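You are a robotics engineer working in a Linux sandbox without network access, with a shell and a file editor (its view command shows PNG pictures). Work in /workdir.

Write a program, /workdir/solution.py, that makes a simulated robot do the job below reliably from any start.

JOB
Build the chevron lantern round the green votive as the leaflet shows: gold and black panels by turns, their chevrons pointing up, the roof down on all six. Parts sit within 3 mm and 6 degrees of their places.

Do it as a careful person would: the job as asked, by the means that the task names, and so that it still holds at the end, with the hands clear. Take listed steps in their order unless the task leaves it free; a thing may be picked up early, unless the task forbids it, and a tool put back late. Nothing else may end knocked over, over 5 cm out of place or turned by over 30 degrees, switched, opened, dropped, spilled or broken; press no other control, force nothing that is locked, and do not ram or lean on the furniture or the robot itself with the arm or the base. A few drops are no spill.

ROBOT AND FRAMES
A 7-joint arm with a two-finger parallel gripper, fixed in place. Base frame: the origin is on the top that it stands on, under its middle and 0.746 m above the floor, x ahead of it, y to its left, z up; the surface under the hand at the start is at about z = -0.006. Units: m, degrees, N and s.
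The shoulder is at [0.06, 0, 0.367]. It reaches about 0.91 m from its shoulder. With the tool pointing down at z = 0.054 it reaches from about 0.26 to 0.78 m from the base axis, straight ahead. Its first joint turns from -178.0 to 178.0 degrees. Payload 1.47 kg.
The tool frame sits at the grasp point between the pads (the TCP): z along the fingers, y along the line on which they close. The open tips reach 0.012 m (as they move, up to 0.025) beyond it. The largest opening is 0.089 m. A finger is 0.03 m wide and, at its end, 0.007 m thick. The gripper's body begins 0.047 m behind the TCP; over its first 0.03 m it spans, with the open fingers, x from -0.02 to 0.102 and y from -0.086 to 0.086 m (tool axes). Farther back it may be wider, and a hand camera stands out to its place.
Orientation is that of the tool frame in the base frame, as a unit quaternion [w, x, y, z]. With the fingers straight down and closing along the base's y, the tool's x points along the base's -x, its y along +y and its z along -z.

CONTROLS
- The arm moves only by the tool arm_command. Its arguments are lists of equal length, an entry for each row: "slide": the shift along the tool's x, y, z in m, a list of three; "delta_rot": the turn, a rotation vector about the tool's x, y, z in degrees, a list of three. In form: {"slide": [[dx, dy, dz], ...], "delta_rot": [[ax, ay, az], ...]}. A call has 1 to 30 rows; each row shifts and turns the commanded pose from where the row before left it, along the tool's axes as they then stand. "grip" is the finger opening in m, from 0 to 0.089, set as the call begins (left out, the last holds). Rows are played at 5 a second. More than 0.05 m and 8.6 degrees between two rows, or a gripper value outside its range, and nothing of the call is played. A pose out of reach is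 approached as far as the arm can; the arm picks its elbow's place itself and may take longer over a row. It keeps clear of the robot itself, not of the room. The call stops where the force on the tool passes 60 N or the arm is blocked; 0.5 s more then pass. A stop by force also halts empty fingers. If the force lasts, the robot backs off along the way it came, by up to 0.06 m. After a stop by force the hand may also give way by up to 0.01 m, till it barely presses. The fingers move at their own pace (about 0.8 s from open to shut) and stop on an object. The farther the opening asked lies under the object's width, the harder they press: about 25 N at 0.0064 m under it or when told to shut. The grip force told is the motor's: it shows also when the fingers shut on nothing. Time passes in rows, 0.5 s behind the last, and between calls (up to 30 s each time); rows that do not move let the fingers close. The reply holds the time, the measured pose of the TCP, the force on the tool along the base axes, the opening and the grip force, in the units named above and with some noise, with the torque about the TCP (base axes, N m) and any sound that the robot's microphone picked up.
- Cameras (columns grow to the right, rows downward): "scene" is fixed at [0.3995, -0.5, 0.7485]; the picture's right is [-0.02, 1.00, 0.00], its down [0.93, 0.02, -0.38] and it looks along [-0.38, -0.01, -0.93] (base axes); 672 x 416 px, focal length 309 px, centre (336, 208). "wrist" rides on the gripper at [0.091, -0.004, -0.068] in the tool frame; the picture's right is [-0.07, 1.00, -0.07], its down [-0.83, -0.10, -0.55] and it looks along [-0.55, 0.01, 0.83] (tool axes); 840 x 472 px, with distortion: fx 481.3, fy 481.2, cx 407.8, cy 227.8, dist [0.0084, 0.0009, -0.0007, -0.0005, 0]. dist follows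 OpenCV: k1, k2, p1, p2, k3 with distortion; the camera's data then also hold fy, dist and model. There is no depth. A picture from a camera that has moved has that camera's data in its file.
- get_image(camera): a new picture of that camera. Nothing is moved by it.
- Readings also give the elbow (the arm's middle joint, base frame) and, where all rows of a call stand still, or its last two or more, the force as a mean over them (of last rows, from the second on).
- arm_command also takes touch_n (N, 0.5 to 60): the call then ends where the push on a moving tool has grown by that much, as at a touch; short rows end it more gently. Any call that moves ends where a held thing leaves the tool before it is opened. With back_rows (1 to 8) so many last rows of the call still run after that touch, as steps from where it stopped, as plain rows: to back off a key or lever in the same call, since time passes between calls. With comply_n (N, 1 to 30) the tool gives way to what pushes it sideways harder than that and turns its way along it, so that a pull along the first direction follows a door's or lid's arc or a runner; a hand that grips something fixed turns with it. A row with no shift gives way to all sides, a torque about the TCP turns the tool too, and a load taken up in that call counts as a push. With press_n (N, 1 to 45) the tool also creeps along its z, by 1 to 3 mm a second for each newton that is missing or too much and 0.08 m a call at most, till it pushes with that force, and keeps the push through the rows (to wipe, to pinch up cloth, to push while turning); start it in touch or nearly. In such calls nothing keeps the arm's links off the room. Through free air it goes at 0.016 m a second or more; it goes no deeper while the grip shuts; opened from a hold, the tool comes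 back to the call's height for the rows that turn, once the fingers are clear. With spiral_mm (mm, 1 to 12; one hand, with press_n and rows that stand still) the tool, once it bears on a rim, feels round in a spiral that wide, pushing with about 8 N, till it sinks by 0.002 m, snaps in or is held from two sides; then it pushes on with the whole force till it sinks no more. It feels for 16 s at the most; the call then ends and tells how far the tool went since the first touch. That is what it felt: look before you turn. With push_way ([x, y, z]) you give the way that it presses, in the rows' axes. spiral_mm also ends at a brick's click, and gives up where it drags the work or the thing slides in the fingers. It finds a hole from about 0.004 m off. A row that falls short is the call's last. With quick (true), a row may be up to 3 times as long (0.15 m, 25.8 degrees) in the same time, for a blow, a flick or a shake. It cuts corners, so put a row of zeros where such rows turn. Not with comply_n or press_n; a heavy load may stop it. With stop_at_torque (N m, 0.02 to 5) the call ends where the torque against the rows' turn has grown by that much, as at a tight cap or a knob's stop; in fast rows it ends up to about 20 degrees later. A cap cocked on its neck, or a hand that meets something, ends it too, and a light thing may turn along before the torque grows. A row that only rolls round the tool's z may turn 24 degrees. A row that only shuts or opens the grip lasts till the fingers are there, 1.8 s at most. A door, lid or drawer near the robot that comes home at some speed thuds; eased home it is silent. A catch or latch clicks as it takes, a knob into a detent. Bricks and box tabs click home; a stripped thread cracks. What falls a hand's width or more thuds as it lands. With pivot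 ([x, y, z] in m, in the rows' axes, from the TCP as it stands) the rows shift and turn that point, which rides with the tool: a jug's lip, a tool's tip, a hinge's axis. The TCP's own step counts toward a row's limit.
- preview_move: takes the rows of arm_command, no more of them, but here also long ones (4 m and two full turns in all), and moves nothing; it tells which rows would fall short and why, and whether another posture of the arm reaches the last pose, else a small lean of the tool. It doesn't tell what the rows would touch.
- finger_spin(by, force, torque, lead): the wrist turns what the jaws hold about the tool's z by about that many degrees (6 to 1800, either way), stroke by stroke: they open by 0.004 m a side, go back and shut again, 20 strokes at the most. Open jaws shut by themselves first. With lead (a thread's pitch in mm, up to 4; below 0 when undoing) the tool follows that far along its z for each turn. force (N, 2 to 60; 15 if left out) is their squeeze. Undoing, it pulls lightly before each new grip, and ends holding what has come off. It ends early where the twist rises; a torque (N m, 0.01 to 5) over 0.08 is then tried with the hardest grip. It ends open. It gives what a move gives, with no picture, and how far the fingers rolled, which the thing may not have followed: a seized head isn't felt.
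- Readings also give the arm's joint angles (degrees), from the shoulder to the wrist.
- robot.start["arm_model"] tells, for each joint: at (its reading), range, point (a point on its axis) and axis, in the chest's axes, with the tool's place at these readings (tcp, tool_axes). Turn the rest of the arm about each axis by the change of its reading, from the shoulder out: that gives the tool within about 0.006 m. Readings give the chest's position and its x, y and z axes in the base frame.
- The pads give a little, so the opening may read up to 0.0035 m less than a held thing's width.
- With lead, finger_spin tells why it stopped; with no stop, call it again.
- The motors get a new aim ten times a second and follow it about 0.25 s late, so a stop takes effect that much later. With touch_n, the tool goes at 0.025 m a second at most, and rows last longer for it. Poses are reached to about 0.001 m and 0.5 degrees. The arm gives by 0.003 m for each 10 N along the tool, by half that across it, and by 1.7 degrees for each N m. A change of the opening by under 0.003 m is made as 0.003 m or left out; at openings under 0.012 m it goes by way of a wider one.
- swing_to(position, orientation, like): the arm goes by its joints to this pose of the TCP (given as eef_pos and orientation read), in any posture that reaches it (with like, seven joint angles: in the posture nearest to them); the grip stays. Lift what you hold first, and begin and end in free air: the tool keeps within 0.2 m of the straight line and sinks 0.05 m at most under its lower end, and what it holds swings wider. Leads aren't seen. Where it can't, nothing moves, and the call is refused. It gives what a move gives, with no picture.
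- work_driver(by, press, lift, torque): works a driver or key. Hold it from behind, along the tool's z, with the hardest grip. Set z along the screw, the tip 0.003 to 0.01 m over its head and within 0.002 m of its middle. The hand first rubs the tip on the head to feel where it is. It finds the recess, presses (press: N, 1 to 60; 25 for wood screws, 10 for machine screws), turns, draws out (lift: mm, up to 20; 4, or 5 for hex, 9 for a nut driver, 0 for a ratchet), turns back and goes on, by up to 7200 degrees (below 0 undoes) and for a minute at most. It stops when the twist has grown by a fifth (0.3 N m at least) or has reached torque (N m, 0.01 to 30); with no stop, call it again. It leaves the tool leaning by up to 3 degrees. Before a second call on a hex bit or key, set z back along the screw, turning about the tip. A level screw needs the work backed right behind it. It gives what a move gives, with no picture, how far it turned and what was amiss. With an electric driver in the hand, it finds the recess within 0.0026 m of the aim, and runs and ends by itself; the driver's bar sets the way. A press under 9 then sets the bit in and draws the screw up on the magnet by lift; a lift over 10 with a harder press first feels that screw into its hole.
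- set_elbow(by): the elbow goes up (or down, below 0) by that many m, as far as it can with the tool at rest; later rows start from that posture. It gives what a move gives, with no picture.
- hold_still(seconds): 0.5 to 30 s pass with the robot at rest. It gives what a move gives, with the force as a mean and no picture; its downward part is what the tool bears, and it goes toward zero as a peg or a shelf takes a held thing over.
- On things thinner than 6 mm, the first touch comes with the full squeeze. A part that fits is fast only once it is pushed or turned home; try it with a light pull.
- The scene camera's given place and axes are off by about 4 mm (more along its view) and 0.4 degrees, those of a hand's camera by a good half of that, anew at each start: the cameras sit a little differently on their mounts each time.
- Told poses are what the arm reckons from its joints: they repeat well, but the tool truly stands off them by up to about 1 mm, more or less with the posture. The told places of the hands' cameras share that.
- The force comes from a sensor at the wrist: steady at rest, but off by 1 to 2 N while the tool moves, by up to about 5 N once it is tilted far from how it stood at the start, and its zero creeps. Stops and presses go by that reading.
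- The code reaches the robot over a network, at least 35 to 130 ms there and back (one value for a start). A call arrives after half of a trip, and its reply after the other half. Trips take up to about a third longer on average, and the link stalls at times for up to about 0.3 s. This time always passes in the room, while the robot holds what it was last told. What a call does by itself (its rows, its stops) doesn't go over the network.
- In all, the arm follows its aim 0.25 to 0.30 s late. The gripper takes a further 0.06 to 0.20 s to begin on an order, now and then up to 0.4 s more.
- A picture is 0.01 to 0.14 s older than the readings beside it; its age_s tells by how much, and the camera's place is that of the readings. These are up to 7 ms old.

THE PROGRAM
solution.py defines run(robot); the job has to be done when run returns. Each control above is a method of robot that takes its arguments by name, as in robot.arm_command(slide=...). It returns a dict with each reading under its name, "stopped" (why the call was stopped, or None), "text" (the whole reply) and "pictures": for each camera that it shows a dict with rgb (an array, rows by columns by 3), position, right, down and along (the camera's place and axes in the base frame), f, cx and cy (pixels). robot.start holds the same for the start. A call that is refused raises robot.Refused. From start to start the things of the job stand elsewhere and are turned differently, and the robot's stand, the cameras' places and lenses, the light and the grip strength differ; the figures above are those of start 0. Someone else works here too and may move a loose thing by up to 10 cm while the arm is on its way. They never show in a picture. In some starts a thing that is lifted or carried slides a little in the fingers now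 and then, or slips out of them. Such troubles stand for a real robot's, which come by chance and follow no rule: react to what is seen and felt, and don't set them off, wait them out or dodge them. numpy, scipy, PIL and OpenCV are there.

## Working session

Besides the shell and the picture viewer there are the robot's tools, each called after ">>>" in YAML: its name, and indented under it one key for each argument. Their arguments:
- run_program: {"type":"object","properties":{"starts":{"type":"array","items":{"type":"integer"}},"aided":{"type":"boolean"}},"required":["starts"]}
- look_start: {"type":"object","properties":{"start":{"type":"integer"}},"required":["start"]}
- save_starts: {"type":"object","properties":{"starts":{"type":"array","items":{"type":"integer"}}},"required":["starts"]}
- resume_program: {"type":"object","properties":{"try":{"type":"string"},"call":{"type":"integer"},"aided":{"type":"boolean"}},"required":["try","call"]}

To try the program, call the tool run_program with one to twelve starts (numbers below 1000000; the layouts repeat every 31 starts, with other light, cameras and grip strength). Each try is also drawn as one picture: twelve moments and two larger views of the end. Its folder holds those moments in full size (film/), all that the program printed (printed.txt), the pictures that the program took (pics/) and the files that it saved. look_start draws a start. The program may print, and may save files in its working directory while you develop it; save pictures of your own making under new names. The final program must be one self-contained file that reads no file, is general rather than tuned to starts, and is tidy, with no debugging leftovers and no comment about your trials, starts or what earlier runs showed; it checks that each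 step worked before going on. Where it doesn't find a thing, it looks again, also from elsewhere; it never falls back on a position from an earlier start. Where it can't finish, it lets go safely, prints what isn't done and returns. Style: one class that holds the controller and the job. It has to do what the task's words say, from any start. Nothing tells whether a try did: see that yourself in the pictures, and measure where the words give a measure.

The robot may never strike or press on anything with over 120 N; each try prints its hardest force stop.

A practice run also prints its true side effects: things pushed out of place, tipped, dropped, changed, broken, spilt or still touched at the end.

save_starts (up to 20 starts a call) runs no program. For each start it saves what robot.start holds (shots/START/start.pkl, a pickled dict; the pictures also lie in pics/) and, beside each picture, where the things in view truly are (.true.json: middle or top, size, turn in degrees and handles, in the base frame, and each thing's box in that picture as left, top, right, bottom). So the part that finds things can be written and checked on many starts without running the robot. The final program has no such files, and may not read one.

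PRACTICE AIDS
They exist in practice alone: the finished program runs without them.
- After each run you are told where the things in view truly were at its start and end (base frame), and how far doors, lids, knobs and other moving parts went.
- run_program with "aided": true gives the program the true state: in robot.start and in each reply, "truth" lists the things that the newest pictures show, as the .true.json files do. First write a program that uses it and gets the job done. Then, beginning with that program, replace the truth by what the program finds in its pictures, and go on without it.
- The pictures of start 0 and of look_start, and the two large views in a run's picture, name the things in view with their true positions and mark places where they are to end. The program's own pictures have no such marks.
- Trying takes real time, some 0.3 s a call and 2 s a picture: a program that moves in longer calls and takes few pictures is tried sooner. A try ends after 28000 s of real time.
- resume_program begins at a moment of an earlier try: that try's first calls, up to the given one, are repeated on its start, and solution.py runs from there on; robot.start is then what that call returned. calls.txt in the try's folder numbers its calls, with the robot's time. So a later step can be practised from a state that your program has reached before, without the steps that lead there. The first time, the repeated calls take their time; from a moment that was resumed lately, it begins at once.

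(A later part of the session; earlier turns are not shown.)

```bash
cd /workdir && sed -n 520,926p src/f_ctl.py
```

```text
    def seat_votive(self):
        yaw = heading(self.held().pose[:3, 0]) - self.bearing(self.aim)

        def hand(height):
            base = self.parts["base"].pose
            floor = base[:3, 3] + SEAT_FLOOR * self.size * UP
            return self.carrying(shift(*floor + height * UP) @ turn(z=self.bearing(base) + yaw))

        self.hover("base", lambda: hand(0.09))
        self.move(hand(0.03), speed=0.1, rest=0)
        touched = self.feel(hand(-0.006), speed=0.01, force=5)
        log('votive down at', mm(difference(hand(0), self.tool)))  #DBG
        if not touched or self.tool[2, 3] > hand(0.008)[2, 3]:
            raise RuntimeError("the votive did not enter its seat")
        self.draw_base_near()
        self.seated = True
        self.note("base", self.parts["base"])
        self.release()

    # -- panels

    def panel_grasp(self, key):
        """The hand's pose on the top of a panel in the holder, or None where it cannot get there."""
        def hand(flip, lean):
            depth = min(0.016, 0.037 + 0.0019 * lean)
            return self.seat(key) @ turn(z=flip) @ shift(z=PANEL_H * self.size - depth) @ turn(x=180) @ turn(y=lean)

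        flips = sorted((0, 180), key=lambda flip: abs(self.twist(hand(flip, 0))))
        poses = (hand(flip, lean) for lean, flip in product((0, -5, 5, -10, 10, -15, 15, -20, 20, 30), flips))
        others, target = self.scenery(key), [body(PANEL, self.seat(key), self.size)]
        return next((p for p in poses if abs(self.twist(p)) < 125 and self.has_room(p, 0.02, others, target)
                     and self.reaches(p, shift(z=0.055) @ p)), None)

    def pick_panel(self, key, grasp):
        """Takes a panel by its faces out of the holder."""
        grip = np.linalg.inv(self.seat(key)) @ grasp
        view = self.hover("holder", lambda: shift(z=0.055) @ self.seat(key) @ grip, grip=0.02)
        panel = self.see_panel([view], key)
        log('pick', key, self.slotted[key].name, 'yellow %.2f' % yellowness(view, panel, []))  #DBG
        if panel.support < PANEL.enough:
            self.lose(body(PANEL, self.seat(key), self.size, self.slotted.pop(key).name))
            raise RuntimeError("a panel is not in its place in the holder")
        along, across = difference(self.seat(key), panel.pose @ shift(z=PANEL_H * self.size))[:2]
        foot, opening = self.seat(key) @ shift(x=along), max(0.02, 2 * abs(across) + 0.009)
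        if self.feel(foot @ grip, speed=0.025, grip=opening) or self.see_panel([self.look()], key).support < 0.3:
            raise RuntimeError("the panel is not between the fingers")
        self.clasp(body(PANEL, foot, self.size, self.slotted[key].name), PANEL_T * self.size)
        del self.slotted[key]
        self.move(shift(z=0.025) @ self.aim, speed=0.03, rest=0)

    def vacancies(self, kind):
        """The free slots of the holder, or those of the base that are meant for a colour."""
        return [key for key in SLOTS[kind] if key not in self.slotted]

    def insert_panel(self, key, flip):
        """Puts the held panel into a slot, one corner first.

        Tipped, and set back along the slot, the panel sinks till its lower edge meets the slot's
        rear end. That touch tells its height. It then slides forward, straightens and goes down.
        """
        corner, depth = [PANEL_W * self.size / 2, 0, 0], (BASE_H - SLOT_FLOOR) * self.size
        slack = 0.0005 if key[0] == "base" else 0.002

        def hand(along, height, tip=0.0, across=0.0):
            foot = self.seat(key) @ turn(z=flip) @ shift(along, across, depth + height)
            return self.carrying(foot @ about(corner, turn(y=tip)))

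        for doubt, aside in ((0, 0), (0.0005, 0), (0.0015, 0.0012), (0.0015, -0.0012), (0.0035, 0.0024), (0.0035, -0.0024)):
            back, front = -0.003 - slack - doubt, 0.0013 + doubt
            self.hover(key[0], lambda: hand(0, 0.04))
            self.move(hand(back, 0.034, 5, aside), spin=15, rest=0)
            if self.feel(hand(back, -0.02, 5, aside), speed=0.008, force=2.5):
                slid = self.tool[2, 3] - hand(back, -0.004 * self.size, 5)[2, 3]
                log(' slid %.1f' % (slid * 1000), self.force)  #DBG
                self.load.pose = self.load.pose @ shift(z=-slid)
                self.move(hand(back, -0.0025, 5, aside), hand(front, -0.0025, 5, aside), speed=0.006, rest=0)
                touched = self.feel(hand(front, -0.007, 2, aside), hand(doubt, -0.011, 0, aside),
                                    hand(doubt, -depth - 0.008, 0, aside), force=4)
                log(' down at', mm(difference(hand(0, -depth) @ self.load.pose, self.held().pose)), self.force, self.joints)  #DBG
                if touched and self.tool[2, 3] < hand(0, 0.002 - depth)[2, 3]:
                    return self.leave_panel(key)
                self.load.pose = self.load.pose @ shift(z=slid)
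            log('! insertion failed', key, mm(difference(hand(0, 0) @ self.load.pose, self.held().pose)))  #DBG
            self.rise(0.025)
        raise RuntimeError("a panel does not go into its slot")

    def leave_panel(self, key):
        """Lets go of a panel in a slot, and sees that it stands there."""
        colour = self.load.name
        self.note_panel(key, self.seat(key), colour)
        self.release()
        views = [self.look()]
        panel = self.see_panel(views, key) if self.refit(views, key[0]) else None
        if not panel or panel.support < PANEL.enough:
            self.lose(body(PANEL, self.seat(key), self.size, self.slotted.pop(key).name))
            raise RuntimeError("a panel is not seen in its slot")
        self.note_panel(key, panel.pose, colour)

    def next_move(self):
        """The slots from and to which a panel goes next: gold first, and black aside for a fallen gold one."""
        sources = [key for key in SLOTS["holder"] if key in self.slotted and self.panel_grasp(key) is not None]
        if not sources:
            raise RuntimeError("no panel is left that can be taken")
        first = min(sources, key=lambda key: (self.slotted[key].name != "gold", -self.radius(self.seat(key))))
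        for stray in self.strays:
            if stray.support and stray.name == "gold" != self.slotted[first].name:
                distance = {key: clearance(stray, body(PANEL, self.seat(key), self.size)) for key in SLOTS["holder"]}
                near, far = min(sources, key=distance.get), max(self.vacancies("holder"), key=distance.get)
                if distance[far] > distance[near] + 0.015:
                    log('! aside', near, far)  #DBG
                    return near, far
        return first, self.vacancies(self.slotted[first].name)[0]

    def place_panels(self):
        """Fills the base; a fallen panel is fetched as soon as the hand can get at it."""
        while self.vacancies("gold") or self.vacancies("black"):
            if any(self.rescue(stray) for stray in list(self.strays)):
                continue
            source, key = self.next_move()
            self.pick_panel(source, self.panel_grasp(source))
            hands = {flip: self.carrying(self.seat(key) @ turn(z=flip) @ shift(z=0.015) @ turn(y=5)) for flip in (0, 180)}
            self.insert_panel(key, min(hands, key=lambda flip: (not self.reaches(hands[flip]), abs(self.twist(hands[flip])))))

    # -- fallen panels

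    def find_stray(self, last):
        """Looks for a panel round its last place and round the kit; also maps the free ground."""
        for place in (middle(last), middle(self.parts["holder"]), middle(self.parts["base"])):
            views = self.look_round(place)
            for name in ("holder", "base", "roof"):
                if name not in self.parts or not self.refit(views, name):
                    self.search(name)
            for key, known in self.slotted.items():
                self.note_panel(key, self.see_panel(views, key).pose, known.name)
            others = self.scenery()
            found = [fit(views, body(FRETTED, last.pose, self.size), FREELY, others)]
            if evidence(found[0]) < 0.8:
                found += seek_panel(views, np.r_[place[:2], self.table_z], self.size, others)
            log('  seek', [('%.2f %.2f' % (q.support, q.seen)) for q in found])  #DBG
            if max(map(evidence, found)) < PANEL.enough:
                continue
            views += self.look_round(middle(max(found, key=evidence)), (-60, 60))
            poses = [p.pose @ shift(z=i * CHEVRON_PITCH * self.size) for p in found for i in (0, -0.5, 0.5, -1, 1)]
            panel = max((fit(views, body(FRETTED, pose, self.size), FREELY, others) for pose in poses), key=evidence)
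            log('stray', show(panel), 'middle', middle(panel).round(3), 'roll %.0f' % np.degrees(np.arcsin(panel.pose[2, 0])), TRUE(self, panel))  #DBG
            if evidence(panel) > 0.62:
                self.ground = known_ground(views, self.table_z, [panel, *others])
                return self.settled(panel)
        return None

    def settled(self, panel):
        """The panel, made level if it lies flat on the table or on the holder."""
        for z in self.table_z + (np.array([0, HOLDER_H]) + PANEL_T / 2) * self.size:
            if np.ptp(corners(panel)[:, 2]) < 0.007 and abs(middle(panel)[2] - z) < 0.0035:
                panel.pose = shift(*panel.pose[:2, 3], z) @ turn(z=heading(panel.pose[:3, 2]) + 90) @ turn(x=90)
        return panel

    def awkwardness(self, hand):
        """Grows with the hand's lean and twist, and with each time that such a pose was tried."""
        repeats = sum(np.linalg.norm(difference(hand, pose) / np.repeat([0.02, 20], 3)) < 1 for pose in self.tried)
        return ((180 - tilt_of(hand)) / 45) ** 2 + (self.twist(hand) / 180) ** 2 + 0.5 * repeats

    def stray_grasps(self, panel):
        """The free grasps on a loose panel: by its faces, which is best, or by its long edges."""
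        w, t, h = np.array([PANEL_W, PANEL_T, PANEL_H]) * self.size
        sites = [(shift(z=z * h) @ turn(x=side) @ turn(z=90), FRETTED, w, {0.01: 0.5, 0.006: 0.8, 0.002: 1.2})
                 for z in (0.88, 0.78, 0.68, 0.58, 0.48, 0.35, 0.2) for side in (90, -90)]
        sites += [(shift(x * w, 0, z * h) @ turn(y=way), PANEL, t, {0.026: 0.0, 0.018: 0.2})
                  for x, z, way in [(0, 1, 180), (0, 0, 0), *((x, z, -180 * x) for x in (0.5, -0.5) for z in (0.85, 0.6, 0.2))]]
        others = self.scenery()
        for (site, model, width, depths), flip, lean in product(sites, (0, 180), range(-75, 76, 5)):
            for depth, weakness in depths.items():
                hand = tips_at(panel.pose @ site @ turn(z=flip) @ shift(z=depth), lean, width)
                way = [hand, hand @ shift(z=-0.03), shift(z=0.04) @ hand @ shift(z=-0.03), shift(z=0.04) @ hand]
                if self.may_pass(way, width + 0.01, others, [panel]):
                    lever = np.linalg.norm((middle(panel) - (panel.pose @ site)[:3, 3])[:2])
                    yield SimpleNamespace(way=way, model=model, width=width, grip=np.linalg.inv(hand) @ panel.pose,
                                          cost=self.awkwardness(hand) + weakness + 4 * lever)
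                    break

    def stand_for(self, grip, gap, colour):
        """The best (hand's pose, slot, flip) to stand up a panel that is held in a given way, or None."""
        keys = self.vacancies(colour) + self.vacancies("holder")
        hands = {(key, flip): self.seat(key) @ turn(z=flip) @ np.linalg.inv(grip) for key, flip in product(keys, (0, 180))}
        for (key, flip), hand in sorted(hands.items(), key=lambda item: self.awkwardness(item[1])):
            way = [hand, shift(z=0.012) @ hand @ grip @ turn(y=5) @ np.linalg.inv(grip), shift(z=0.06) @ hand]
            if self.may_pass(way, gap + 0.012, self.scenery()) and self.reaches(*way):
                return hand, key, flip
        return None

    def plan_rescue(self, panel):
        """The best grasp from which a loose panel can be stood up, or else the best of all."""
        grasps = sorted(self.stray_grasps(panel), key=lambda g: g.cost + ((180 - tilt_of(g.grip)) / 45) ** 2)
        direct = (g for g in grasps if tilt_of(g.grip) > 118 and self.reaches(*g.way) and self.stand_for(g.grip, g.width, panel.name))
        indirect = (g for g in sorted(grasps, key=lambda g: g.cost) if self.reaches(*g.way))
        return next(direct, None) or next(indirect, None)

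    def plan_drag(self, panel):
        """A pose of the shut fingers on a loose panel, and a slide that gives it more room; or None."""
        def room(slide):
            centre = middle(panel)[:2] + slide[:2]
            return min(np.hypot(*centre) - 0.18, *(np.hypot(*centre - middle(o)[:2]) for o in others))

        def unhindered(slide):
            stages = (body(PANEL, shift(*slide * t) @ panel.pose, self.size) for t in (0.15, 0.3, 0.5, 0.75, 1))
            return all(self.over_known_ground(stage) and all(
                clearance(stage, o) > min(clearance(panel, o) - 0.001, 0.002) for o in others) for stage in stages)

        others = self.scenery()
        sites = apply(panel.pose, np.outer((0.5, 0.1, 0.92), PANEL_H * self.size * UP))
        hands = (tips_at(hand_pose(site + 0.003 * UP, facing), lean, 0.0)
                 for site, facing, lean in product(sites, range(0, 360, 20), (0, 20, 40, 55)))
        hands = sorted((h for h in hands if self.may_pass([h, shift(z=0.05) @ h], 0.0, others, [panel])), key=self.awkwardness)
        slides = [s for s in (*ring(0.06, 0), *ring(0.03, 0)) if room(s) > room(0 * s) + 0.012 and unhindered(s)]
        for slide, hand in product(sorted(slides, key=room, reverse=True), hands):
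            way = [shift(*slide * t) @ hand for t in (1, 0.5, 0)]
            if self.may_pass(way, 0.0, others) and self.reaches(*way, shift(z=0.05) @ hand):
                return hand, slide
        return None

    def drag(self, hand, slide):
        """Slides a loose panel along under the lightly pressed finger tips."""
        log('drag lean %.0f twist %.0f' % (180 - tilt_of(hand), self.twist(hand)), slide.round(3))  #DBG
        self.tried.append(hand)
        self.swing_over(hand)
        self.travel(shift(z=0.04) @ hand, grip=0.0)
        if self.feel(shift(z=-0.01) @ hand, speed=0.012):
            self.play([self.aim] * 4 + [shift(*slide) @ self.aim], 0.015, 5, 0, press_n=5, push_way=(-hand[2, :3]).tolist())
            self.aim, self.adrift = self.tool, True
        self.rise(0.05)

    def lay_flat(self):
        """Lays the held panel on a free patch of the table, its top toward the robot, to be stood up from there."""
        pose, others = self.held().pose, self.scenery()
        spots = [self.polar(radius, self.bearing(self.parts["holder"].pose) + angle, self.table_z)
                 for radius in np.arange(0.42, 0.65, 0.04) for angle in range(-70, 71, 5)]
        spots.sort(key=lambda spot: np.linalg.norm(spot - pose[:3, 3]))
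        levellings = sorted((righting(side * pose[:3, 1]) for side in (1, -1)), key=np.linalg.norm)
        for share, levelling, way, spot in product((1, 0.7, 0.4), levellings, (0, 25, -25), spots):
            toward = self.bearing(shift(*spot)) + 180 + way
            flat = shift(*spot) @ turn(z=toward + 90) @ turn(x=90)
            laid = turn(z=toward - heading((turn(*levelling) @ pose)[:3, 2])) @ turn(*levelling * share) @ pose
            laid[:3, 3] = spot
            hand = self.carrying(laid)
            hand = shift(z=self.table_z - self.keel(hand)[2]) @ hand
            patch = body(PANEL, flat @ shift(z=-0.4 * PANEL_H), 1.8)
            regrasp = tips_at(hand_pose(apply(flat, 0.08 * UP), toward), 45, PANEL_W) @ shift(z=-0.03)
            if (self.over_known_ground(patch) and all(clearance(patch, o) > 0.02 for o in others)
                    and self.may_pass([hand, regrasp], self.gap + 0.012, others)
                    and self.reaches(regrasp, hand, shift(z=0.07) @ hand)):
                log('lay flat', share, way, spot.round(2), 'lean %.0f' % (180 - tilt_of(hand)))  #DBG
                self.swing_over(shift(*(hand - self.aim)[:3, 3]) @ self.aim)
                return self.set_down(hand)
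        raise RuntimeError("there is no room to lay a panel down")

    def rescue(self, stray):
        """Brings a fallen panel one step nearer to standing in a slot; False where it cannot be got at."""
        stray.support = 0.0
        panel = self.find_stray(stray)
        if not panel:
            return False
        panel.name, remaining = stray.name, [s for s in self.strays if s is not stray]
        for key in self.vacancies(panel.name) + self.vacancies("holder"):
            if tilt_of(panel.pose) < 8 and np.linalg.norm((panel.pose - self.seat(key))[:3, 3]) < 0.004:
                log('stray stands in', key)  #DBG
                self.note_panel(key, panel.pose, panel.name)
                self.strays = remaining
                return True
        grasp = self.plan_rescue(panel)
        stroke = None if grasp else self.plan_drag(panel)
        self.strays = [*remaining, panel]
        if stroke:
            self.drag(*stroke)
            raise RuntimeError("a fallen panel had to be drawn out")
        if not grasp:
            log('! no grasp')  #DBG
            return False
        log('grasp', 'edge' if grasp.width > 0.01 else 'face', 'lean %.0f twist %.0f then %.0f cost %.2f' % (180 - tilt_of(grasp.way[0]), self.twist(grasp.way[0]), 180 - tilt_of(grasp.grip), grasp.cost), np.linalg.inv(grasp.grip)[:3, 3].round(3))  #DBG
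        self.pick_stray(panel, grasp)
        self.strays = remaining
        self.rise(0.025, speed=0.03)
        self.look()
        stand = self.stand_for(self.load.pose, self.gap, panel.name)
        log('stand', stand and (*stand[1], 'lean %.0f twist %.0f' % (180 - tilt_of(stand[0]), self.twist(stand[0]))))  #DBG
        if not stand:
            self.lay_flat()
            raise RuntimeError("a fallen panel has to be gripped anew")
        self.swing_over(about(self.aim[:3, 3], turn(*righting(self.held().pose[:3, 2]))) @ self.aim)
        self.swing_over(stand[0])
        self.insert_panel(*stand[1:])
        self.unfold()
        return True

    def pick_stray(self, panel, grasp):
        """Closes in along the fingers, which may come to rest on what the panel lies on, and grips it."""
        self.tried.append(grasp.way[0])
        self.swing_over(grasp.way[1])
        self.travel(grasp.way[1], grip=grasp.width + 0.01)
        seen = fit([self.look()], panel, np.multiply(FREELY, 0.1), [o for o in self.scenery() if o is not panel])
        log('  close', show(seen), mm(difference(panel.pose, seen.pose)))  #DBG
        if seen.seen > 0.3 and seen.support < 0.3:
            raise RuntimeError("the fallen panel has moved")
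        if self.feel(grasp.way[0] @ shift(z=0.004), speed=0.01):
            short = difference(self.tool, grasp.way[0])[2]
            log('  touched %.1f short' % (short * 1000), self.force)  #DBG
            if short > 0.006:
                raise RuntimeError("something is in the fingers' way")
            self.move(grasp.way[0] @ shift(z=tip_reach(self.gap) - tip_reach(grasp.width) - short - 0.0003), rest=0)
        self.clasp(body(grasp.model, panel.pose, self.size, panel.name), grasp.width)

    # -- roof

    def roof_grasp(self):
        roof = self.parts["roof"]
        pose = roof.pose
        flats = sorted(wrap(heading(pose[:3, 0]) - self.bearing(pose), 60) + np.arange(-60, 61, 60), key=abs)
        options = [*product(sorted(range(-20, 41, 4), key=abs), flats), *product((40, 44, 48), flats[0] * np.array([0.6, 0.3, 0]))]
        for lean, twist in options:
            facing, slant = self.bearing(pose) + 180 + twist, np.sin(np.radians(lean))
            tips = apply(turn(z=facing), [-0.004 * slant, 0, ROOF_NECK * self.size + 0.002 + 0.012 * abs(slant)])
            hand = hand_pose(pose[:3, 3] + tips, facing, lean) @ shift(z=-tip_reach(2 * CHIMNEY * self.size))
            if self.has_room(hand, 0.062, self.scenery("roof"), [roof]) and self.reaches(hand, shift(z=0.045) @ hand):
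                log('  roof lean', lean, 'twist %.0f flat %.0f' % (twist, flats[0]))  #DBG
                return hand
        raise RuntimeError("the roof is out of reach")

    def roof_seat(self):
        return self.parts["base"].pose @ shift(z=(SLOT_FLOOR + PANEL_H - GROOVE_DEPTH) * self.size)

    def seat_roof(self):
        """Lowers the held roof till its groove has taken the tops of all six panels."""
        def hand(height, x=0.0, y=0.0):
            hands = [self.carrying(self.roof_seat() @ shift(x, y, height) @ turn(z=60.0 * i)) for i in range(6)]
            return min(hands, key=lambda pose: abs(self.twist(pose) - twist))

        twist = 0.0
        self.look()
        twist = self.twist(hand(0))
        for x, y, _ in [(0, 0, 0), (0, 0, 0), *ring(0.002, 0, 6)]:
            self.hover("base", lambda: hand(0.046))
            self.move(hand(0.031, x, y), speed=0.05, rest=0)
            touched = self.feel(hand(0.007, x, y), hand(0.004), hand(-0.007), speed=0.008, force=5)
            log('roof down at', mm(difference(hand(0) @ self.load.pose, self.held().pose)), self.force, self.joints)  #DBG
            if touched and self.tool[2, 3] < hand(0.002)[2, 3]:
                self.note("roof", self.held())
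                return self.release()
            log('! roof not down')  #DBG
            self.rise(0.025)
        raise RuntimeError("the roof does not go down on the panels")

    def place_roof(self):
        self.search("roof")
        for tolerance in (0.0018, 0.0022, 0.003):
            self.take("roof", self.roof_grasp, 2 * CHIMNEY * self.size, 0.062)
            self.seat_roof()
            views = self.look_round(middle(self.parts["roof"]))
            roof = fit(views, self.parts["roof"], FREELY, (), (10, 6, 4, 2.5, 2))
            if roof.support < 0.5 or not self.refit(views, "base"):
                break
            self.note("roof", roof)
            log('roof sits', show(roof), mm(difference(self.roof_seat(), roof.pose)))  #DBG
            if np.linalg.norm((roof.pose - self.roof_seat())[:3, 3]) < tolerance and tilt_of(roof.pose) < 2:
                return
            log('! roof off')  #DBG
        raise RuntimeError("the roof is not seen to sit squarely on the lantern")

    # -- the job

    def let_go(self):
        """Frees the hand, putting what it holds back where it was taken."""
        for action in (lambda: self.rise(0.03), lambda: self.set_down(self.load.source)):
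            if self.load:
                with suppress(RuntimeError):
                    action()
        with suppress(RuntimeError):
            if self.load:
                self.feel(shift(z=self.table_z - self.keel(self.aim)[2] - 0.005) @ self.aim, speed=0.025)
                self.lose(self.held())
            self.release()
        with suppress(RuntimeError):
            self.unfold()

    def attempt(self, step):
        """Repeats a step till it is done; False where there were too many setbacks."""
        while self.setbacks < MOST_SETBACKS:
            try:
                step()
                return True
            except (RuntimeError, self.robot.Refused) as setback:
                log('! setback t%.0f' % self.reply['time'], step.__name__, setback)  #DBG
                print(f"Setback: {setback}")
                self.setbacks += 1
                self.let_go()
        return False

    def build(self):
        steps = [(self.unfold, "raising the arm"), (self.calibrate, "measuring the base"),
                 (self.survey_holder, "finding the panels"), (self.place_votive, "seating the votive"),
                 (self.place_panels, "setting the panels"), (self.place_roof, "putting on the roof")]
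        while steps and self.attempt(steps[0][0]):
            del steps[0]
        print("Not done: " + ", ".join(words for _, words in steps) if steps else "The lantern is built.")


def run(robot):
    LanternBuilder(robot).build()
```

```bash
cd /workdir && cat src/c_vis.py src/d_find.py src/e_seek.py dev/x_drop.py dev/dbg.py dev/res.sh; cat dev/ev.py
```

```text
# ---------------------------------------------------------------- vision

def make_view(picture, mount=np.eye(4)):
    """A picture with its camera; mount corrects the camera's told pose."""
    told = shift(*picture["position"])
    told[:3, :3] = Rotation.from_matrix(np.c_[picture["right"], picture["down"], picture["along"]]).as_matrix()
    return SimpleNamespace(
        rgb=cv2.GaussianBlur(np.asarray(picture["rgb"], np.float32), (0, 0), 0.6), told=told, pose=told @ mount,
        focal=np.array([picture["f"], picture.get("fy", picture["f"])]),
        centre=np.array([picture["cx"], picture["cy"]]) - 0.5, dist=picture.get("dist", np.zeros(5)), hiding=[])


def project(view, points, pose=None):
    pose = view.pose if pose is None else pose
    c = (points - pose[:3, 3]) @ pose[:3, :3]
    depth = np.maximum(c[..., 2], 1e-4)
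    x, y = c[..., 0] / depth, c[..., 1] / depth
    k1, k2, p1, p2, k3 = view.dist
    x, y = np.clip(x, -3, 3), np.clip(y, -3, 3)
    r = np.minimum(x * x + y * y, 2.0)
    gain = 1 + r * (k1 + r * (k2 + r * k3))
    return np.stack([x * gain + 2 * p1 * x * y + p2 * (r + 2 * x * x),
                     y * gain + 2 * p2 * x * y + p1 * (r + 2 * y * y)], -1) * view.focal + view.centre


def in_frame(view, pixels, margin=2):
    return np.all((pixels >= margin) & (pixels < np.array(view.rgb.shape[1::-1]) - 1 - margin), axis=-1)


def sample(image, pixels):
    """Bilinear values of an image at pixel positions of any array shape."""
    flat = pixels.reshape(-1, 2).astype(np.float32)
    grid = np.pad(flat, ((0, 1024 - len(flat) % 1024), (0, 0))).reshape(-1, 1024, 2)
    values = cv2.remap(image, grid, None, cv2.INTER_LINEAR, borderMode=cv2.BORDER_REPLICATE)
    return values.reshape(-1, *image.shape[2:])[:len(flat)].reshape(*pixels.shape[:-1], *image.shape[2:])


def sight(view, points, bodies):
    """The share of the way from the camera to each point that is free of the (body, margin) pairs."""
    free = np.ones(len(points))
    for thing, margin in bodies:
        inverse = np.linalg.inv(thing.pose)
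        ends, eye = apply(inverse, points) / thing.size, apply(inverse, view.pose[:3, 3]) / thing.size
        for planes in thing.model.solids:
            outside = planes[:, :3] @ eye + planes[:, 3] - margin
            rate = (ends - eye) @ planes[:, :3].T + 1e-12
            cross = -outside / rate
            enters = np.where(rate < 0, cross, 0).max(axis=1, initial=0)
            leaves = np.where(rate > 0, cross, 1).min(axis=1)
            free = np.where(enters < np.minimum(leaves, free), enters, free)
    return free


def unhidden(view, points, bodies):
    return sight(view, points, bodies) == 1


def edge_samples(view, thing, others=(), spacing=4.0):
    """Visible points on a body's edges: model points, directions, weights, and the share in view."""
    contour = thing.model.contour(apply(np.linalg.inv(thing.pose), view.pose[:3, 3]) / thing.size)
    weights, edges = map(np.array, zip(*zip(thing.model.weights, thing.model.edges), *contour))
    ends = project(view, apply(thing.pose, edges * thing.size))
    counts = np.clip(np.linalg.norm(ends[:, 1] - ends[:, 0], axis=1) / spacing, 1, 60).astype(int)
    index = np.repeat(np.arange(len(edges)), counts)
    along = np.concatenate([(np.arange(n) + 1) / (n + 1) for n in counts])
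    ways = edges[index, 1] - edges[index, 0]
    points = edges[index, 0] + along[:, None] * ways
    world = apply(thing.pose, points * thing.size)
    facing = unhidden(view, world, [(thing, -0.0001)]) | (index >= len(thing.model.edges))
    keep = facing & in_frame(view, project(view, world), 4)
    keep &= unhidden(view, world, [(o, 0.001) for o in [*others, *view.hiding]])
    return points[keep], unit(ways[keep]), weights[index][keep], keep.sum() / max(facing.sum(), 1)


def image_edges(view, pose, points, ways):
    """Pixel positions and unit normals of edge points given in the axes of a pose."""
    pixels = project(view, apply(pose, points))
    tangent = unit(project(view, apply(pose, points + 1e-4 * ways)) - pixels)
    return pixels, tangent[..., ::-1] * [1, -1]


def nearest_edges(view, pixels, normals, reach):
    """Offset along each normal to the likeliest picture edge within reach (px), and its weight."""
    steps = np.arange(-np.ceil(reach) - 1.5, np.ceil(reach) + 1.6, 0.5)
    line = pixels[:, None] + steps[:, None] * normals[:, None]
    tangent = (normals[:, ::-1] * [1, -1])[:, None]
    profile = np.mean([sample(view.rgb, line + t * tangent) for t in (-1.5, -0.5, 0.5, 1.5)], axis=0)
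    change, level = profile[:, 2:] - profile[:, :-2], profile[:, 1:-1] + 12
    tint = change - level * (change.sum(2) / level.sum(2))[..., None]
    strength = np.sqrt(change.mean(2) ** 2 + 6 * (tint ** 2).mean(2)) / np.sqrt(level.mean((1, 2)))[:, None]
    left, mid, right = strength[:, :-2], strength[:, 1:-1], strength[:, 2:]
    merit = np.sqrt(mid) * ((mid >= left) & (mid > right)) * np.exp(-(steps[2:-2] / reach) ** 2)
    rows, best = np.arange(len(pixels)), merit.argmax(axis=1)
    a, b, c = left[rows, best], mid[rows, best], right[rows, best]
    offset = steps[2:-2][best] + np.clip(0.25 * (c - a) / (2 * b - a - c + 1e-6), -0.25, 0.25)
    return offset, np.clip((b - 0.2) / 0.4, 0, 1) * (merit[rows, best] > 0)


def fit(views, thing, spread, others=(), reaches=(6, 4, 2.5, 2), mount_spread=np.zeros(6)):
    """Fits a body to picture edges.

    spread holds the prior deviations of its shift, turn (in its own axes) and size; zero fixes
    a value. With mount_spread the camera's pose on the hand is fitted too. The returned body
    carries support (share of its visible edges that were found), seen and mount.
    """
    scale = np.r_[spread, mount_spread]
    free = np.flatnonzero(scale)

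    def unpack(x):
        full = np.zeros(13)
        full[free] = x * scale[free]
        return body(thing.model, thing.pose @ nudge(full), thing.size + full[6]), nudge(full[7:])

    def misses(x):
        now, mount = unpack(x)
        return np.concatenate([
            ((project(v, apply(now.pose, p * now.size), v.pose @ mount) - target) * n).sum(1)
            for v, p, n, target in matches])

    x = np.zeros(len(free))
    for reach in reaches:
        now, mount = unpack(x)
        matches, weights, found, seen = [], [], [], []
        for view in views:
            moved = SimpleNamespace(**{**vars(view), "pose": view.pose @ mount})
            points, ways, weight, share = edge_samples(moved, now, others)
            pixels, normals = image_edges(moved, now.pose, points * now.size, ways)
            offset, clarity = nearest_edges(view, pixels, normals, reach)
            matches.append((view, points, normals, pixels + offset[:, None] * normals))
            weights.extend(weight)
            found.extend(clarity)
            seen.append(share)
        weights, found = np.array(weights), np.array(found)
        miss = misses(x)
        for _ in range(3 if len(free) else 0):
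            slope = np.array([misses(x + 1e-3 * e) - miss for e in np.eye(len(x))]) / 1e-3
            trust = weights * found / (1 + (miss / (0.3 * reach)) ** 2) ** 2
            x = x - np.linalg.solve(slope * trust @ slope.T + np.eye(len(x)), slope @ (trust * miss) + x)
            miss = misses(x)
    now, mount = unpack(x)
    now.mount, now.seen = mount, np.mean(seen)
    tolerance = max(1.0, 0.0005 * views[0].focal[0] / np.linalg.norm(middle(now) - views[0].pose[:3, 3]))
    now.support = (weights * found * (np.abs(miss) < tolerance)).sum() / max(weights.sum(), 5.0)
    now.rms = np.sqrt(np.average(np.minimum(miss**2,1),weights=weights*found+1e-9)) if len(miss) else 0  #DBG
    return now


def best_fit(views, thing, poses, spread, others=(), reaches=(6, 4, 2.5, 2)):
    """The best of the fits that begin at the given poses."""
    fits = (fit(views, body(thing.model, pose, thing.size), spread, others, reaches) for pose in poses)
    return max(fits, key=lambda fitted: fitted.support)


def reconcile(views, sightings):
    """The one body, with the camera's mount, that explains what each view saw by itself."""
    first = sightings[0]

    def unpack(x):
        return body(first.model, first.pose @ shift(*x[:3]), first.size + x[3]), shift(*x[4:])

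    def misses(x):
        thing, mount = unpack(x)
        outline = (corners(thing) - thing.pose[:3, 3]) / thing.size
        return np.ravel([project(view, corners(thing), view.pose @ mount) - project(view, s.pose[:3, 3] + outline * s.size)
                         for view, s in zip(views, sightings)]).tolist() + list(x[4:] / 0.003)

    return unpack(least_squares(misses, np.zeros(7), x_scale=0.01).x)


def tones(rgb):
    """Log ratios green/red and green/blue, and log brightness."""
    c = np.log(rgb + 4)
    return np.stack([c[..., 1] - c[..., 0], c[..., 1] - c[..., 2], c[..., 1]], -1)


# Ranges of the tones, relative to the green table's, and the share of probes that should lie in them.
COLOURS = {
    "table": ((-0.06, -0.08, -1.0), (0.06, 0.08, 0.7), 1.0),
    "metal": ((-0.28, -0.25, -1.5), (-0.06, 0.05, 2.0), 1.0),
    "wood": ((-0.65, -0.03, -1.6), (-0.23, 1.2, 1.0), 0.7),
    "wax": ((-0.28, -0.25, 0.05), (0.15, 0.12, 2.0), 0.8),
    "glass": ((0.13, -0.25, -2.0), (3.0, 0.45, 0.8), 0.35),
}


def colour_match(view, model, places, size):
    """How well the colours round each place on the table suit the model, from 0 to 1."""
    image = tones(view.rgb)
    seen = {}
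    for name, points in model.probes:
        pixels = project(view, places[:, None] + points * size)
        seen[name] = sample(image, pixels), in_frame(view, pixels, 0)
    around = seen["table"][0]
    greener = np.argsort(around[..., 0], axis=1)[:, 12:20, None]
    table = np.median(np.take_along_axis(around, greener, axis=1), axis=1, keepdims=True)
    score = np.clip((table[:, 0, :2].sum(1) - np.percentile(image[..., :2].sum(2), 90) + 0.17) / 0.06, 0, 1)
    for name, (values, framed) in seen.items():
        low, high, share = COLOURS[name]
        inside = np.clip(0.5 + np.minimum(values - table - low, high - (values - table)) / 0.04, 0, 1).prod(2)
        score *= np.minimum(np.where(framed, inside, 0.4 * share).mean(1) / share, 1)
    return score


def propose(view, model, table_z, size, count):
    """The places within the arm's reach whose colours suit the model best, with their scores."""
    step = 0.006 if model is VOTIVE else 0.01
    axis = np.arange(-1.02, 1.02, step)
    places = np.stack([*np.meshgrid(axis, axis), np.full((len(axis),) * 2, table_z)], -1).reshape(-1, 3)
    radius = np.hypot(places[:, 0], places[:, 1])
    places = places[(radius > 0.17) & (radius < 1.02) & in_frame(view, project(view, places + 0.03 * UP))]
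    if not len(places):
        return []
    scores = np.concatenate([colour_match(view, model, places[i:i + 8000], size) for i in range(0, len(places), 8000)])
    best = []
    while len(best) < count and scores.max() > 0.15:
        distance = np.linalg.norm(places - places[scores.argmax()], axis=1)
        plateau = (distance < 0.035) & (scores > 0.9 * scores.max())
        best.append((places[plateau].mean(axis=0), scores.max()))
        scores[distance < 0.06] = 0
    return best


def edge_field(view):
    """Per pixel, the edge direction as a doubled angle, its length saturating with contrast."""
    image = np.sqrt(view.rgb + 4)
    image = 2.5 * image - 1.5 * image.mean(axis=2, keepdims=True)
    gx, gy = (cv2.Sobel(image, cv2.CV_32F, i, 1 - i, scale=1 / 8) for i in (1, 0))
    field = np.stack([(gx * gx - gy * gy).mean(2), 2 * (gx * gy).mean(2)], -1)
    return cv2.GaussianBlur(field / (np.linalg.norm(field, axis=2, keepdims=True) + 0.03), (0, 0), 0.7)


def align(view, model, place, sizes, others=(), span=0.024):
    """The position, yaw and size near a place at which the model's edges best match the picture's."""
    field = edge_field(view)
    step = np.clip(1.5 * np.linalg.norm(place - view.pose[:3, 3]) / view.focal[0], 0.0012, 0.004)
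    axis = np.arange(-span, span + 1e-6, step)
    offsets = np.stack(np.meshgrid(axis, axis), -1).reshape(-1, 2)
    best, best_score = body(model, shift(*place), sizes[0]), -np.inf
    for size, yaw in product(sizes, np.arange(0, model.period or 1, 4.0)):
        trial = body(model, shift(*place) @ turn(z=yaw), size)
        points, ways, weights, _ = edge_samples(view, trial, others, spacing=0.012 / step)
        if len(points) < 10:
            continue
        pixels, normals = image_edges(view, trial.pose, points * size, ways)
        world = apply(trial.pose, points * size)
        slopes = np.stack([project(view, world + 1e-3 * e) - pixels for e in np.eye(3)[:2]]) / 1e-3
        wanted = np.c_[normals[:, 0] ** 2 - normals[:, 1] ** 2, 2 * normals.prod(1)] * weights[:, None]
        scores = np.einsum("opc,pc->o", sample(field, pixels + np.tensordot(offsets, slopes, 1)), wanted) / weights.sum()
        if scores.max() > best_score:
            best, best_score = body(model, shift(*offsets[scores.argmax()]) @ trial.pose, size), scores.max()
    return best


def detect(view, model, table_z, size=None, others=(), count=3):
    """Candidates for a part that stands on the table, the best first."""
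    sizes = [size] if size else [0.93, 0.98, 1.03, 1.08]
    found = []
    for place, colour in propose(view, model, table_z, np.mean(sizes), count):
        spread = [0.005, 0.005, 0.001, 0, 0, 4 if model.period else 0, 0.003 if size else 0.03]
        thing = fit([view], align(view, model, place, sizes, others), spread, others, (4, 3, 2))
        thing.score = colour * thing.support * min(1.0, 1.5 * thing.seen)
        found.append(thing)
    return sorted(found, key=lambda t: -t.score)


def yellowness(view, panel, others):
    """How much yellower than neutral the plain band along a panel's top looks (log red/blue)."""
    band = [(x, y, PANEL_H - z) for x in np.linspace(-0.021, 0.021, 12)
            for y, z in [(0, 0), *product((-PANEL_T / 2, PANEL_T / 2), (0.003, 0.006, 0.009))]]
    points = apply(panel.pose, np.array(band) * panel.size)
    pixels = project(view, points)
    keep = in_frame(view, pixels) & unhidden(view, points, [(panel, -0.0001), *((o, 0.001) for o in [*others, *view.hiding])])
    if not keep.any():
        return 0.0
    values = tones(sample(view.rgb, pixels[keep]))
    return float(np.median(values[:, 1] - values[:, 0]))


def pattern_scores(layers, centres, axes, points, ways):
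    """How well edge points match the views' edge fields, for many poses at once.

    Each layer is a view with an image of its edge field and of the depth up to which it sees.
    """
    total = 0.0
    for view, image in layers:
        seen_axes = (view.pose[:3, :3].T @ axes).astype(np.float32)
        origin = ((centres - view.pose[:3, 3]) @ view.pose[:3, :3]).astype(np.float32)
        x, y, z = np.moveaxis(seen_axes @ points.T + origin[:, :, None], 1, 0)
        dx, dy, dz = np.moveaxis(seen_axes @ ways.T, 1, 0)
        u, v = dx * z - x * dz, dy * z - y * dz
        values = sample(image, np.stack([x / z, y / z], -1) * view.focal + view.centre)
        match = (values[..., 0] * (v * v - u * u) - values[..., 1] * 2 * u * v) / (u * u + v * v + 1e-9)
        facing = np.abs((seen_axes[:, :, 1] * unit(origin)).sum(1))
        total += (match * (z < values[..., 2])).mean(1) * np.minimum(2 * facing, 1)
    return total


def seek_panel(views, place, size, others):
    """Fits of a panel that lies in any way near a place on the table.

    Many random poses are scored; the better ones climb through ever sharper edge fields.
    """
    random, count, centre = np.random.default_rng(0), 600000, PANEL_H / 2 * UP
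    edges = (fretwork()[0] - centre) * size
    edges = np.r_[edges[0:20:5], edges[1:20:5], edges, edges, edges[-6:], edges[-2:], edges[-2:], edges[-2:]]
    points = np.float32(edges[:, 0] + random.uniform(0.15, 0.85, (len(edges), 1)) * (edges[:, 1] - edges[:, 0]))
    ways = np.float32(unit(edges[:, 1] - edges[:, 0]))
    images = []
    for view in views:
        rows, columns = np.indices(view.rgb.shape[:2]).reshape(2, -1)
        rays = apply(view.pose, np.c_[(np.c_[columns, rows] - view.centre) / view.focal, np.ones(len(rows))])
        depth = sight(view, rays, [(o, 0.005 if o.model is PANEL else -0.002) for o in [*others, *view.hiding]])
        images.append((edge_field(view), np.pad(np.float32(depth).reshape(view.rgb.shape[:2])[1:-1, 1:-1], 1)))

    def blurred(blur):
        return [(v, np.dstack([cv2.GaussianBlur(f, (0, 0), blur), d])) for v, (f, d) in zip(views, images)]

    slants = random.normal(0, 1, (count, 2)) * random.choice([8, 60], (count, 2)) + [90, 0]
    axes = Rotation.from_euler("ZXZ", np.c_[random.uniform(0, 360, count), slants], degrees=True).as_matrix()
    rests = random.choice([0, 0, 0, 0.01, HOLDER_H, HOLDER_H, HOLDER_H, SEAT_FLOOR + VOTIVE_H], count)
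    heights = (rests + np.abs(axes[:, 2]) @ [PANEL_W, PANEL_T, PANEL_H] / 2) * size
    centres = place + np.c_[random.normal(0, 1, (count, 2)) * random.choice([0.04, 0.12], (count, 1)), heights]
    layers = blurred(5)
    scores = np.concatenate([pattern_scores(layers, c, a, points[:8], ways[:8])
                             for c, a in zip(np.split(centres, 30), np.split(axes, 30))])
    for keep, blur, rounds in ((30000, 4, 0), (1500, 3, 25), (400, 1.5, 60), (100, 0.7, 100)):
        best, layers = np.argsort(-scores)[:keep], blurred(blur)
        centres, axes = centres[best], axes[best]
        scores = pattern_scores(layers, centres, axes, points, ways)
        for _ in range(rounds):
            stride = blur * random.uniform(0.2, 1.2, (keep, 1))
            hop = axes[:, :, 2] * CHEVRON_PITCH * size * np.round(random.normal(0, 0.6, (keep, 1))) / 2
            moved = centres + hop + 0.001 * stride * random.normal(size=(keep, 3))
            turned = axes @ Rotation.from_rotvec([0.03, 0.02, 0.05] * stride * random.normal(size=(keep, 3))).as_matrix()
            trial = pattern_scores(layers, moved, turned, points, ways)
            better = trial > scores
            centres[better], axes[better], scores[better] = moved[better], turned[better], trial[better]
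    found = []
    while len(found) < 4 and scores.max() > 0:
        pose = shift(*centres[scores.argmax()])
        pose[:3, :3] = axes[scores.argmax()]
        found.append(fit(views, body(FRETTED, pose @ shift(*-centre * size), size), FREELY, others, (4, 3, 2)))
        scores[np.linalg.norm(centres - pose[:3, 3], axis=1) < 0.004] = 0
    return found


def evidence(panel):
    return panel.support * min(1.0, 2.5 * panel.seen)


def known_ground(views, table_z, things):
    """A map, by the cm from -1.2 to 1.2 m, of where the table is seen bare or bears one of the things."""
    places = np.dstack([*np.mgrid[-120:121, -120:121] / 100, np.full((241, 241), table_z)])
    known = np.zeros((241, 241), np.uint8)
    for thing in things:
        cv2.fillConvexPoly(known, cv2.convexHull(np.int32(np.round(corners(thing)[:, 1::-1] * 100 + 120))), 1)
    known = cv2.dilate(known, np.ones((5, 5))) > 0
    for view in views:
        image, pixels = tones(cv2.blur(view.rgb, (3, 3)))[..., :2], project(view, places)
        table = np.median(image[image.sum(2) > np.percentile(image.sum(2), 80)], axis=0)
        known |= in_frame(view, pixels) & np.all(np.abs(sample(image, pixels) - table) < 0.075, axis=2)
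    return known


_pick = LanternBuilder.pick_panel
def pick(b, key, grasp):
    _pick(b, key, grasp)
    if not hasattr(b, 'rng'):
        b.rng = np.random.default_rng(int(b.size * 1e7)); b.when = b.rng.choice(6, DROPS, replace=False)
    n = len([k for k in b.slotted if k[0] == 'base'])
    if n in b.when and not b.strays:
        b.when = b.when[b.when != n]
        b.move(shift(*b.rng.normal(0, [0.002, 0.002, 0]) + b.rng.uniform(0.02, 0.1) * UP) @ b.aim @ turn(*b.rng.normal(0, 3, 3)))
        b.lose(b.held()); b.move(grip=0.02); b.move(shift(z=0.05) @ b.aim)
        raise RuntimeError('practice drop %d' % n)
LanternBuilder.pick_panel = pick
DROPS = 2
MOST_SETBACKS = 10
def print(*a): log('! print', *a) if 'Setback' not in a[0] else None
LanternBuilder.place_roof = lambda b: None


import pickle, traceback
np.set_printoptions(suppress=True, linewidth=200)
LOG = []
def log(*a): LOG.append(' '.join(' '.join(str(x).split()) if i else str(x) for i, x in enumerate(a)))
def mm(d): return (d * [1000, 1000, 1000, 1, 1, 1]).round(2)
def show(b): return '%s yaw %.2f tilt %.2f k %.4f sup %.2f seen %.2f rms %.2f'%(np.round(b.pose[:3,3]*1000,1),heading(b.pose[:3,0]),tilt_of(b.pose),b.size,b.support,b.seen,getattr(b,'rms',0))
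class Rec:
    def __init__(s, r): s.r = r; s.start = r.start; s.Refused = r.Refused; s.calls = [('start', {}, s.pack(r.start))]
    def pack(s, o):
        o = dict(o); o['pictures'] = {k: {**v, 'rgb': cv2.imencode('.png', np.asarray(v['rgb']))[1]} for k, v in o.get('pictures', {}).items()}; return o
    def __getattr__(s, n):
        def f(**kw):
            try: o = getattr(s.r, n)(**kw)
            except s.Refused as e:
                s.calls.append((n, kw, str(e))); log('REFUSED', n, e); raise
            s.calls.append((n, kw, s.pack(o)))
            if n == 'get_image': log('#%d %s' % (len(s.calls) - 1, kw['camera']))
            return o
        return f
_run = run
def run(robot):
    r = Rec(robot)
    try: _run(r)
    except Exception:
        log(traceback.format_exc()); print(traceback.format_exc().strip().split('\n')[-1][:120])
    open('log.txt', 'w').write('\n'.join(LOG) + '\n'); pickle.dump(r.calls, open('rec.pkl', 'wb'))
def TRUE(b, p):
    T = [o['truth'] for _, _, o in b.robot.calls if isinstance(o, dict) and 'truth' in o]
    T = [t for t in T[-1] if 'chevron panel' in t['name']] if T else []
    if not T: return ''
    t = min(T, key=lambda t: np.linalg.norm(t['centre'] - middle(p)))
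    return 'TRUE %s err %s tilt %d' % (t['name'][0], ((middle(p) - t['centre']) * 1000).round(1), t['tilt'])
#!/bin/bash
# rescue-related log lines
for r in "$@"; do echo "== $r"; awk '/^#/{n=$1; next} /^pick/{on=0} /^stray|^!|^roof sits|Error|REFUSED/{on=1} on{print n, $0}' runs/$r/log.txt | grep -E '^#[0-9]+ (!|stray|grasp|drag|  swing|  touched|clasp gap 0.0000|  load|stand|lay| slid|roof sits|REFUSED)|Error' | sed -E 's/ k [0-9.]+//; s/ rms [0-9.]+//; s/(  load|  close|stray|roof sits) \[[^]]*\] yaw [-0-9.]+/\1/; s/(clasp gap [0-9.]+) .*/\1/; s/place_panels //; s/(slid [-0-9.]+) .*/\1/; s/ TRUE . err / e/; s/\] tilt [0-9]+$/]/; s/ middle//; s/ seen [0-9.]+//; s/^#//; s/ short .*//; s/setback t[0-9]+ //; s/swing over at/sw/; s/load tilt [0-9.]+/load/; s/(tilt [0-9]+)\.[0-9]+/\1/; s/(lost.*\]).*/\1/; s/ +/ /g' | cut -c1-130 | awk '{if($1==p){$1=""; printf " |%s",$0} else {printf "%s%s",(NR>1?"\n":""),$0; p=$1}} END{print ""}'; done
import pickle,sys,glob,numpy as np
def judge(T):
    b=[t for t in T if t['name']=='lantern base']
    if not b: return 'no base in truth'
    b=b[0]; k=b['size'][0]/0.14318; c=np.array(b['centre'][:2]); z=b['foot_top_z'][0]; out=[]; ok=True
    P=[]
    for t in T:
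        d=np.array(t['centre'][:2])-c; r=np.linalg.norm(d); h=(t['foot_top_z'][0]-z)
        if t['name']=='green votive':
            g=r<0.003 and abs(h-0.009*k)<0.002 and t['tilt']<3; ok&=g; out.append('vot r%.1f h%.1f t%d'%(r*1e3,(h-0.009*k)*1e3,t['tilt']))
        elif t['name']=='lantern roof':
            g=r<0.003 and abs(h-0.105*k)<0.0025 and t['tilt']<3; ok&=g; out.append('roof r%.1f h%.1f t%d y%.0f'%(r*1e3,(h-0.105*k)*1e3,t['tilt'],(t['yaw']-b['yaw']+30)%60-30))
        elif 'chevron panel' in t['name']:
            g=abs(r-0.047*k)<0.003 and abs(h-0.006*k)<0.002 and t['tilt']<5; ok&=g
            P.append((np.arctan2(d[1],d[0]),t['name'][0]+('%d'%t['tilt'] if g else '!(r%.0f h%.0f t%d)'%(r*1e3,h*1e3,t['tilt']))))
    P=[p for _,p in sorted(P)]
    ok&=len(P)==6 and all(P[i][0]!=P[i-1][0] for i in range(6)) and len(out)==2
    return ('OK  ' if ok else 'BAD ')+' | '.join(out)+' | '+' '.join(P)
for d in sorted(glob.glob('/workdir/runs/*'))[-int(sys.argv[1]):]:
    try: c=pickle.load(open(d+'/rec.pkl','rb'))
    except Exception as e: print(d,e); continue
    R=[o for _,_,o in c if isinstance(o,dict)]
    T=[o['truth'] for o in R if 'truth' in o]
    L=open(d+'/log.txt').read().strip().split('\n')
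    print(d.split('/')[-1], 't%.0f'%[o['time'] for o in R if 'time' in o][-1], judge(T[-1]) if T else 'unaided')
    for l in L:
        if l.startswith(('!','REFUSED','Runtime','Refused')) or 'Error' in l: print('      ',l[:170])
```

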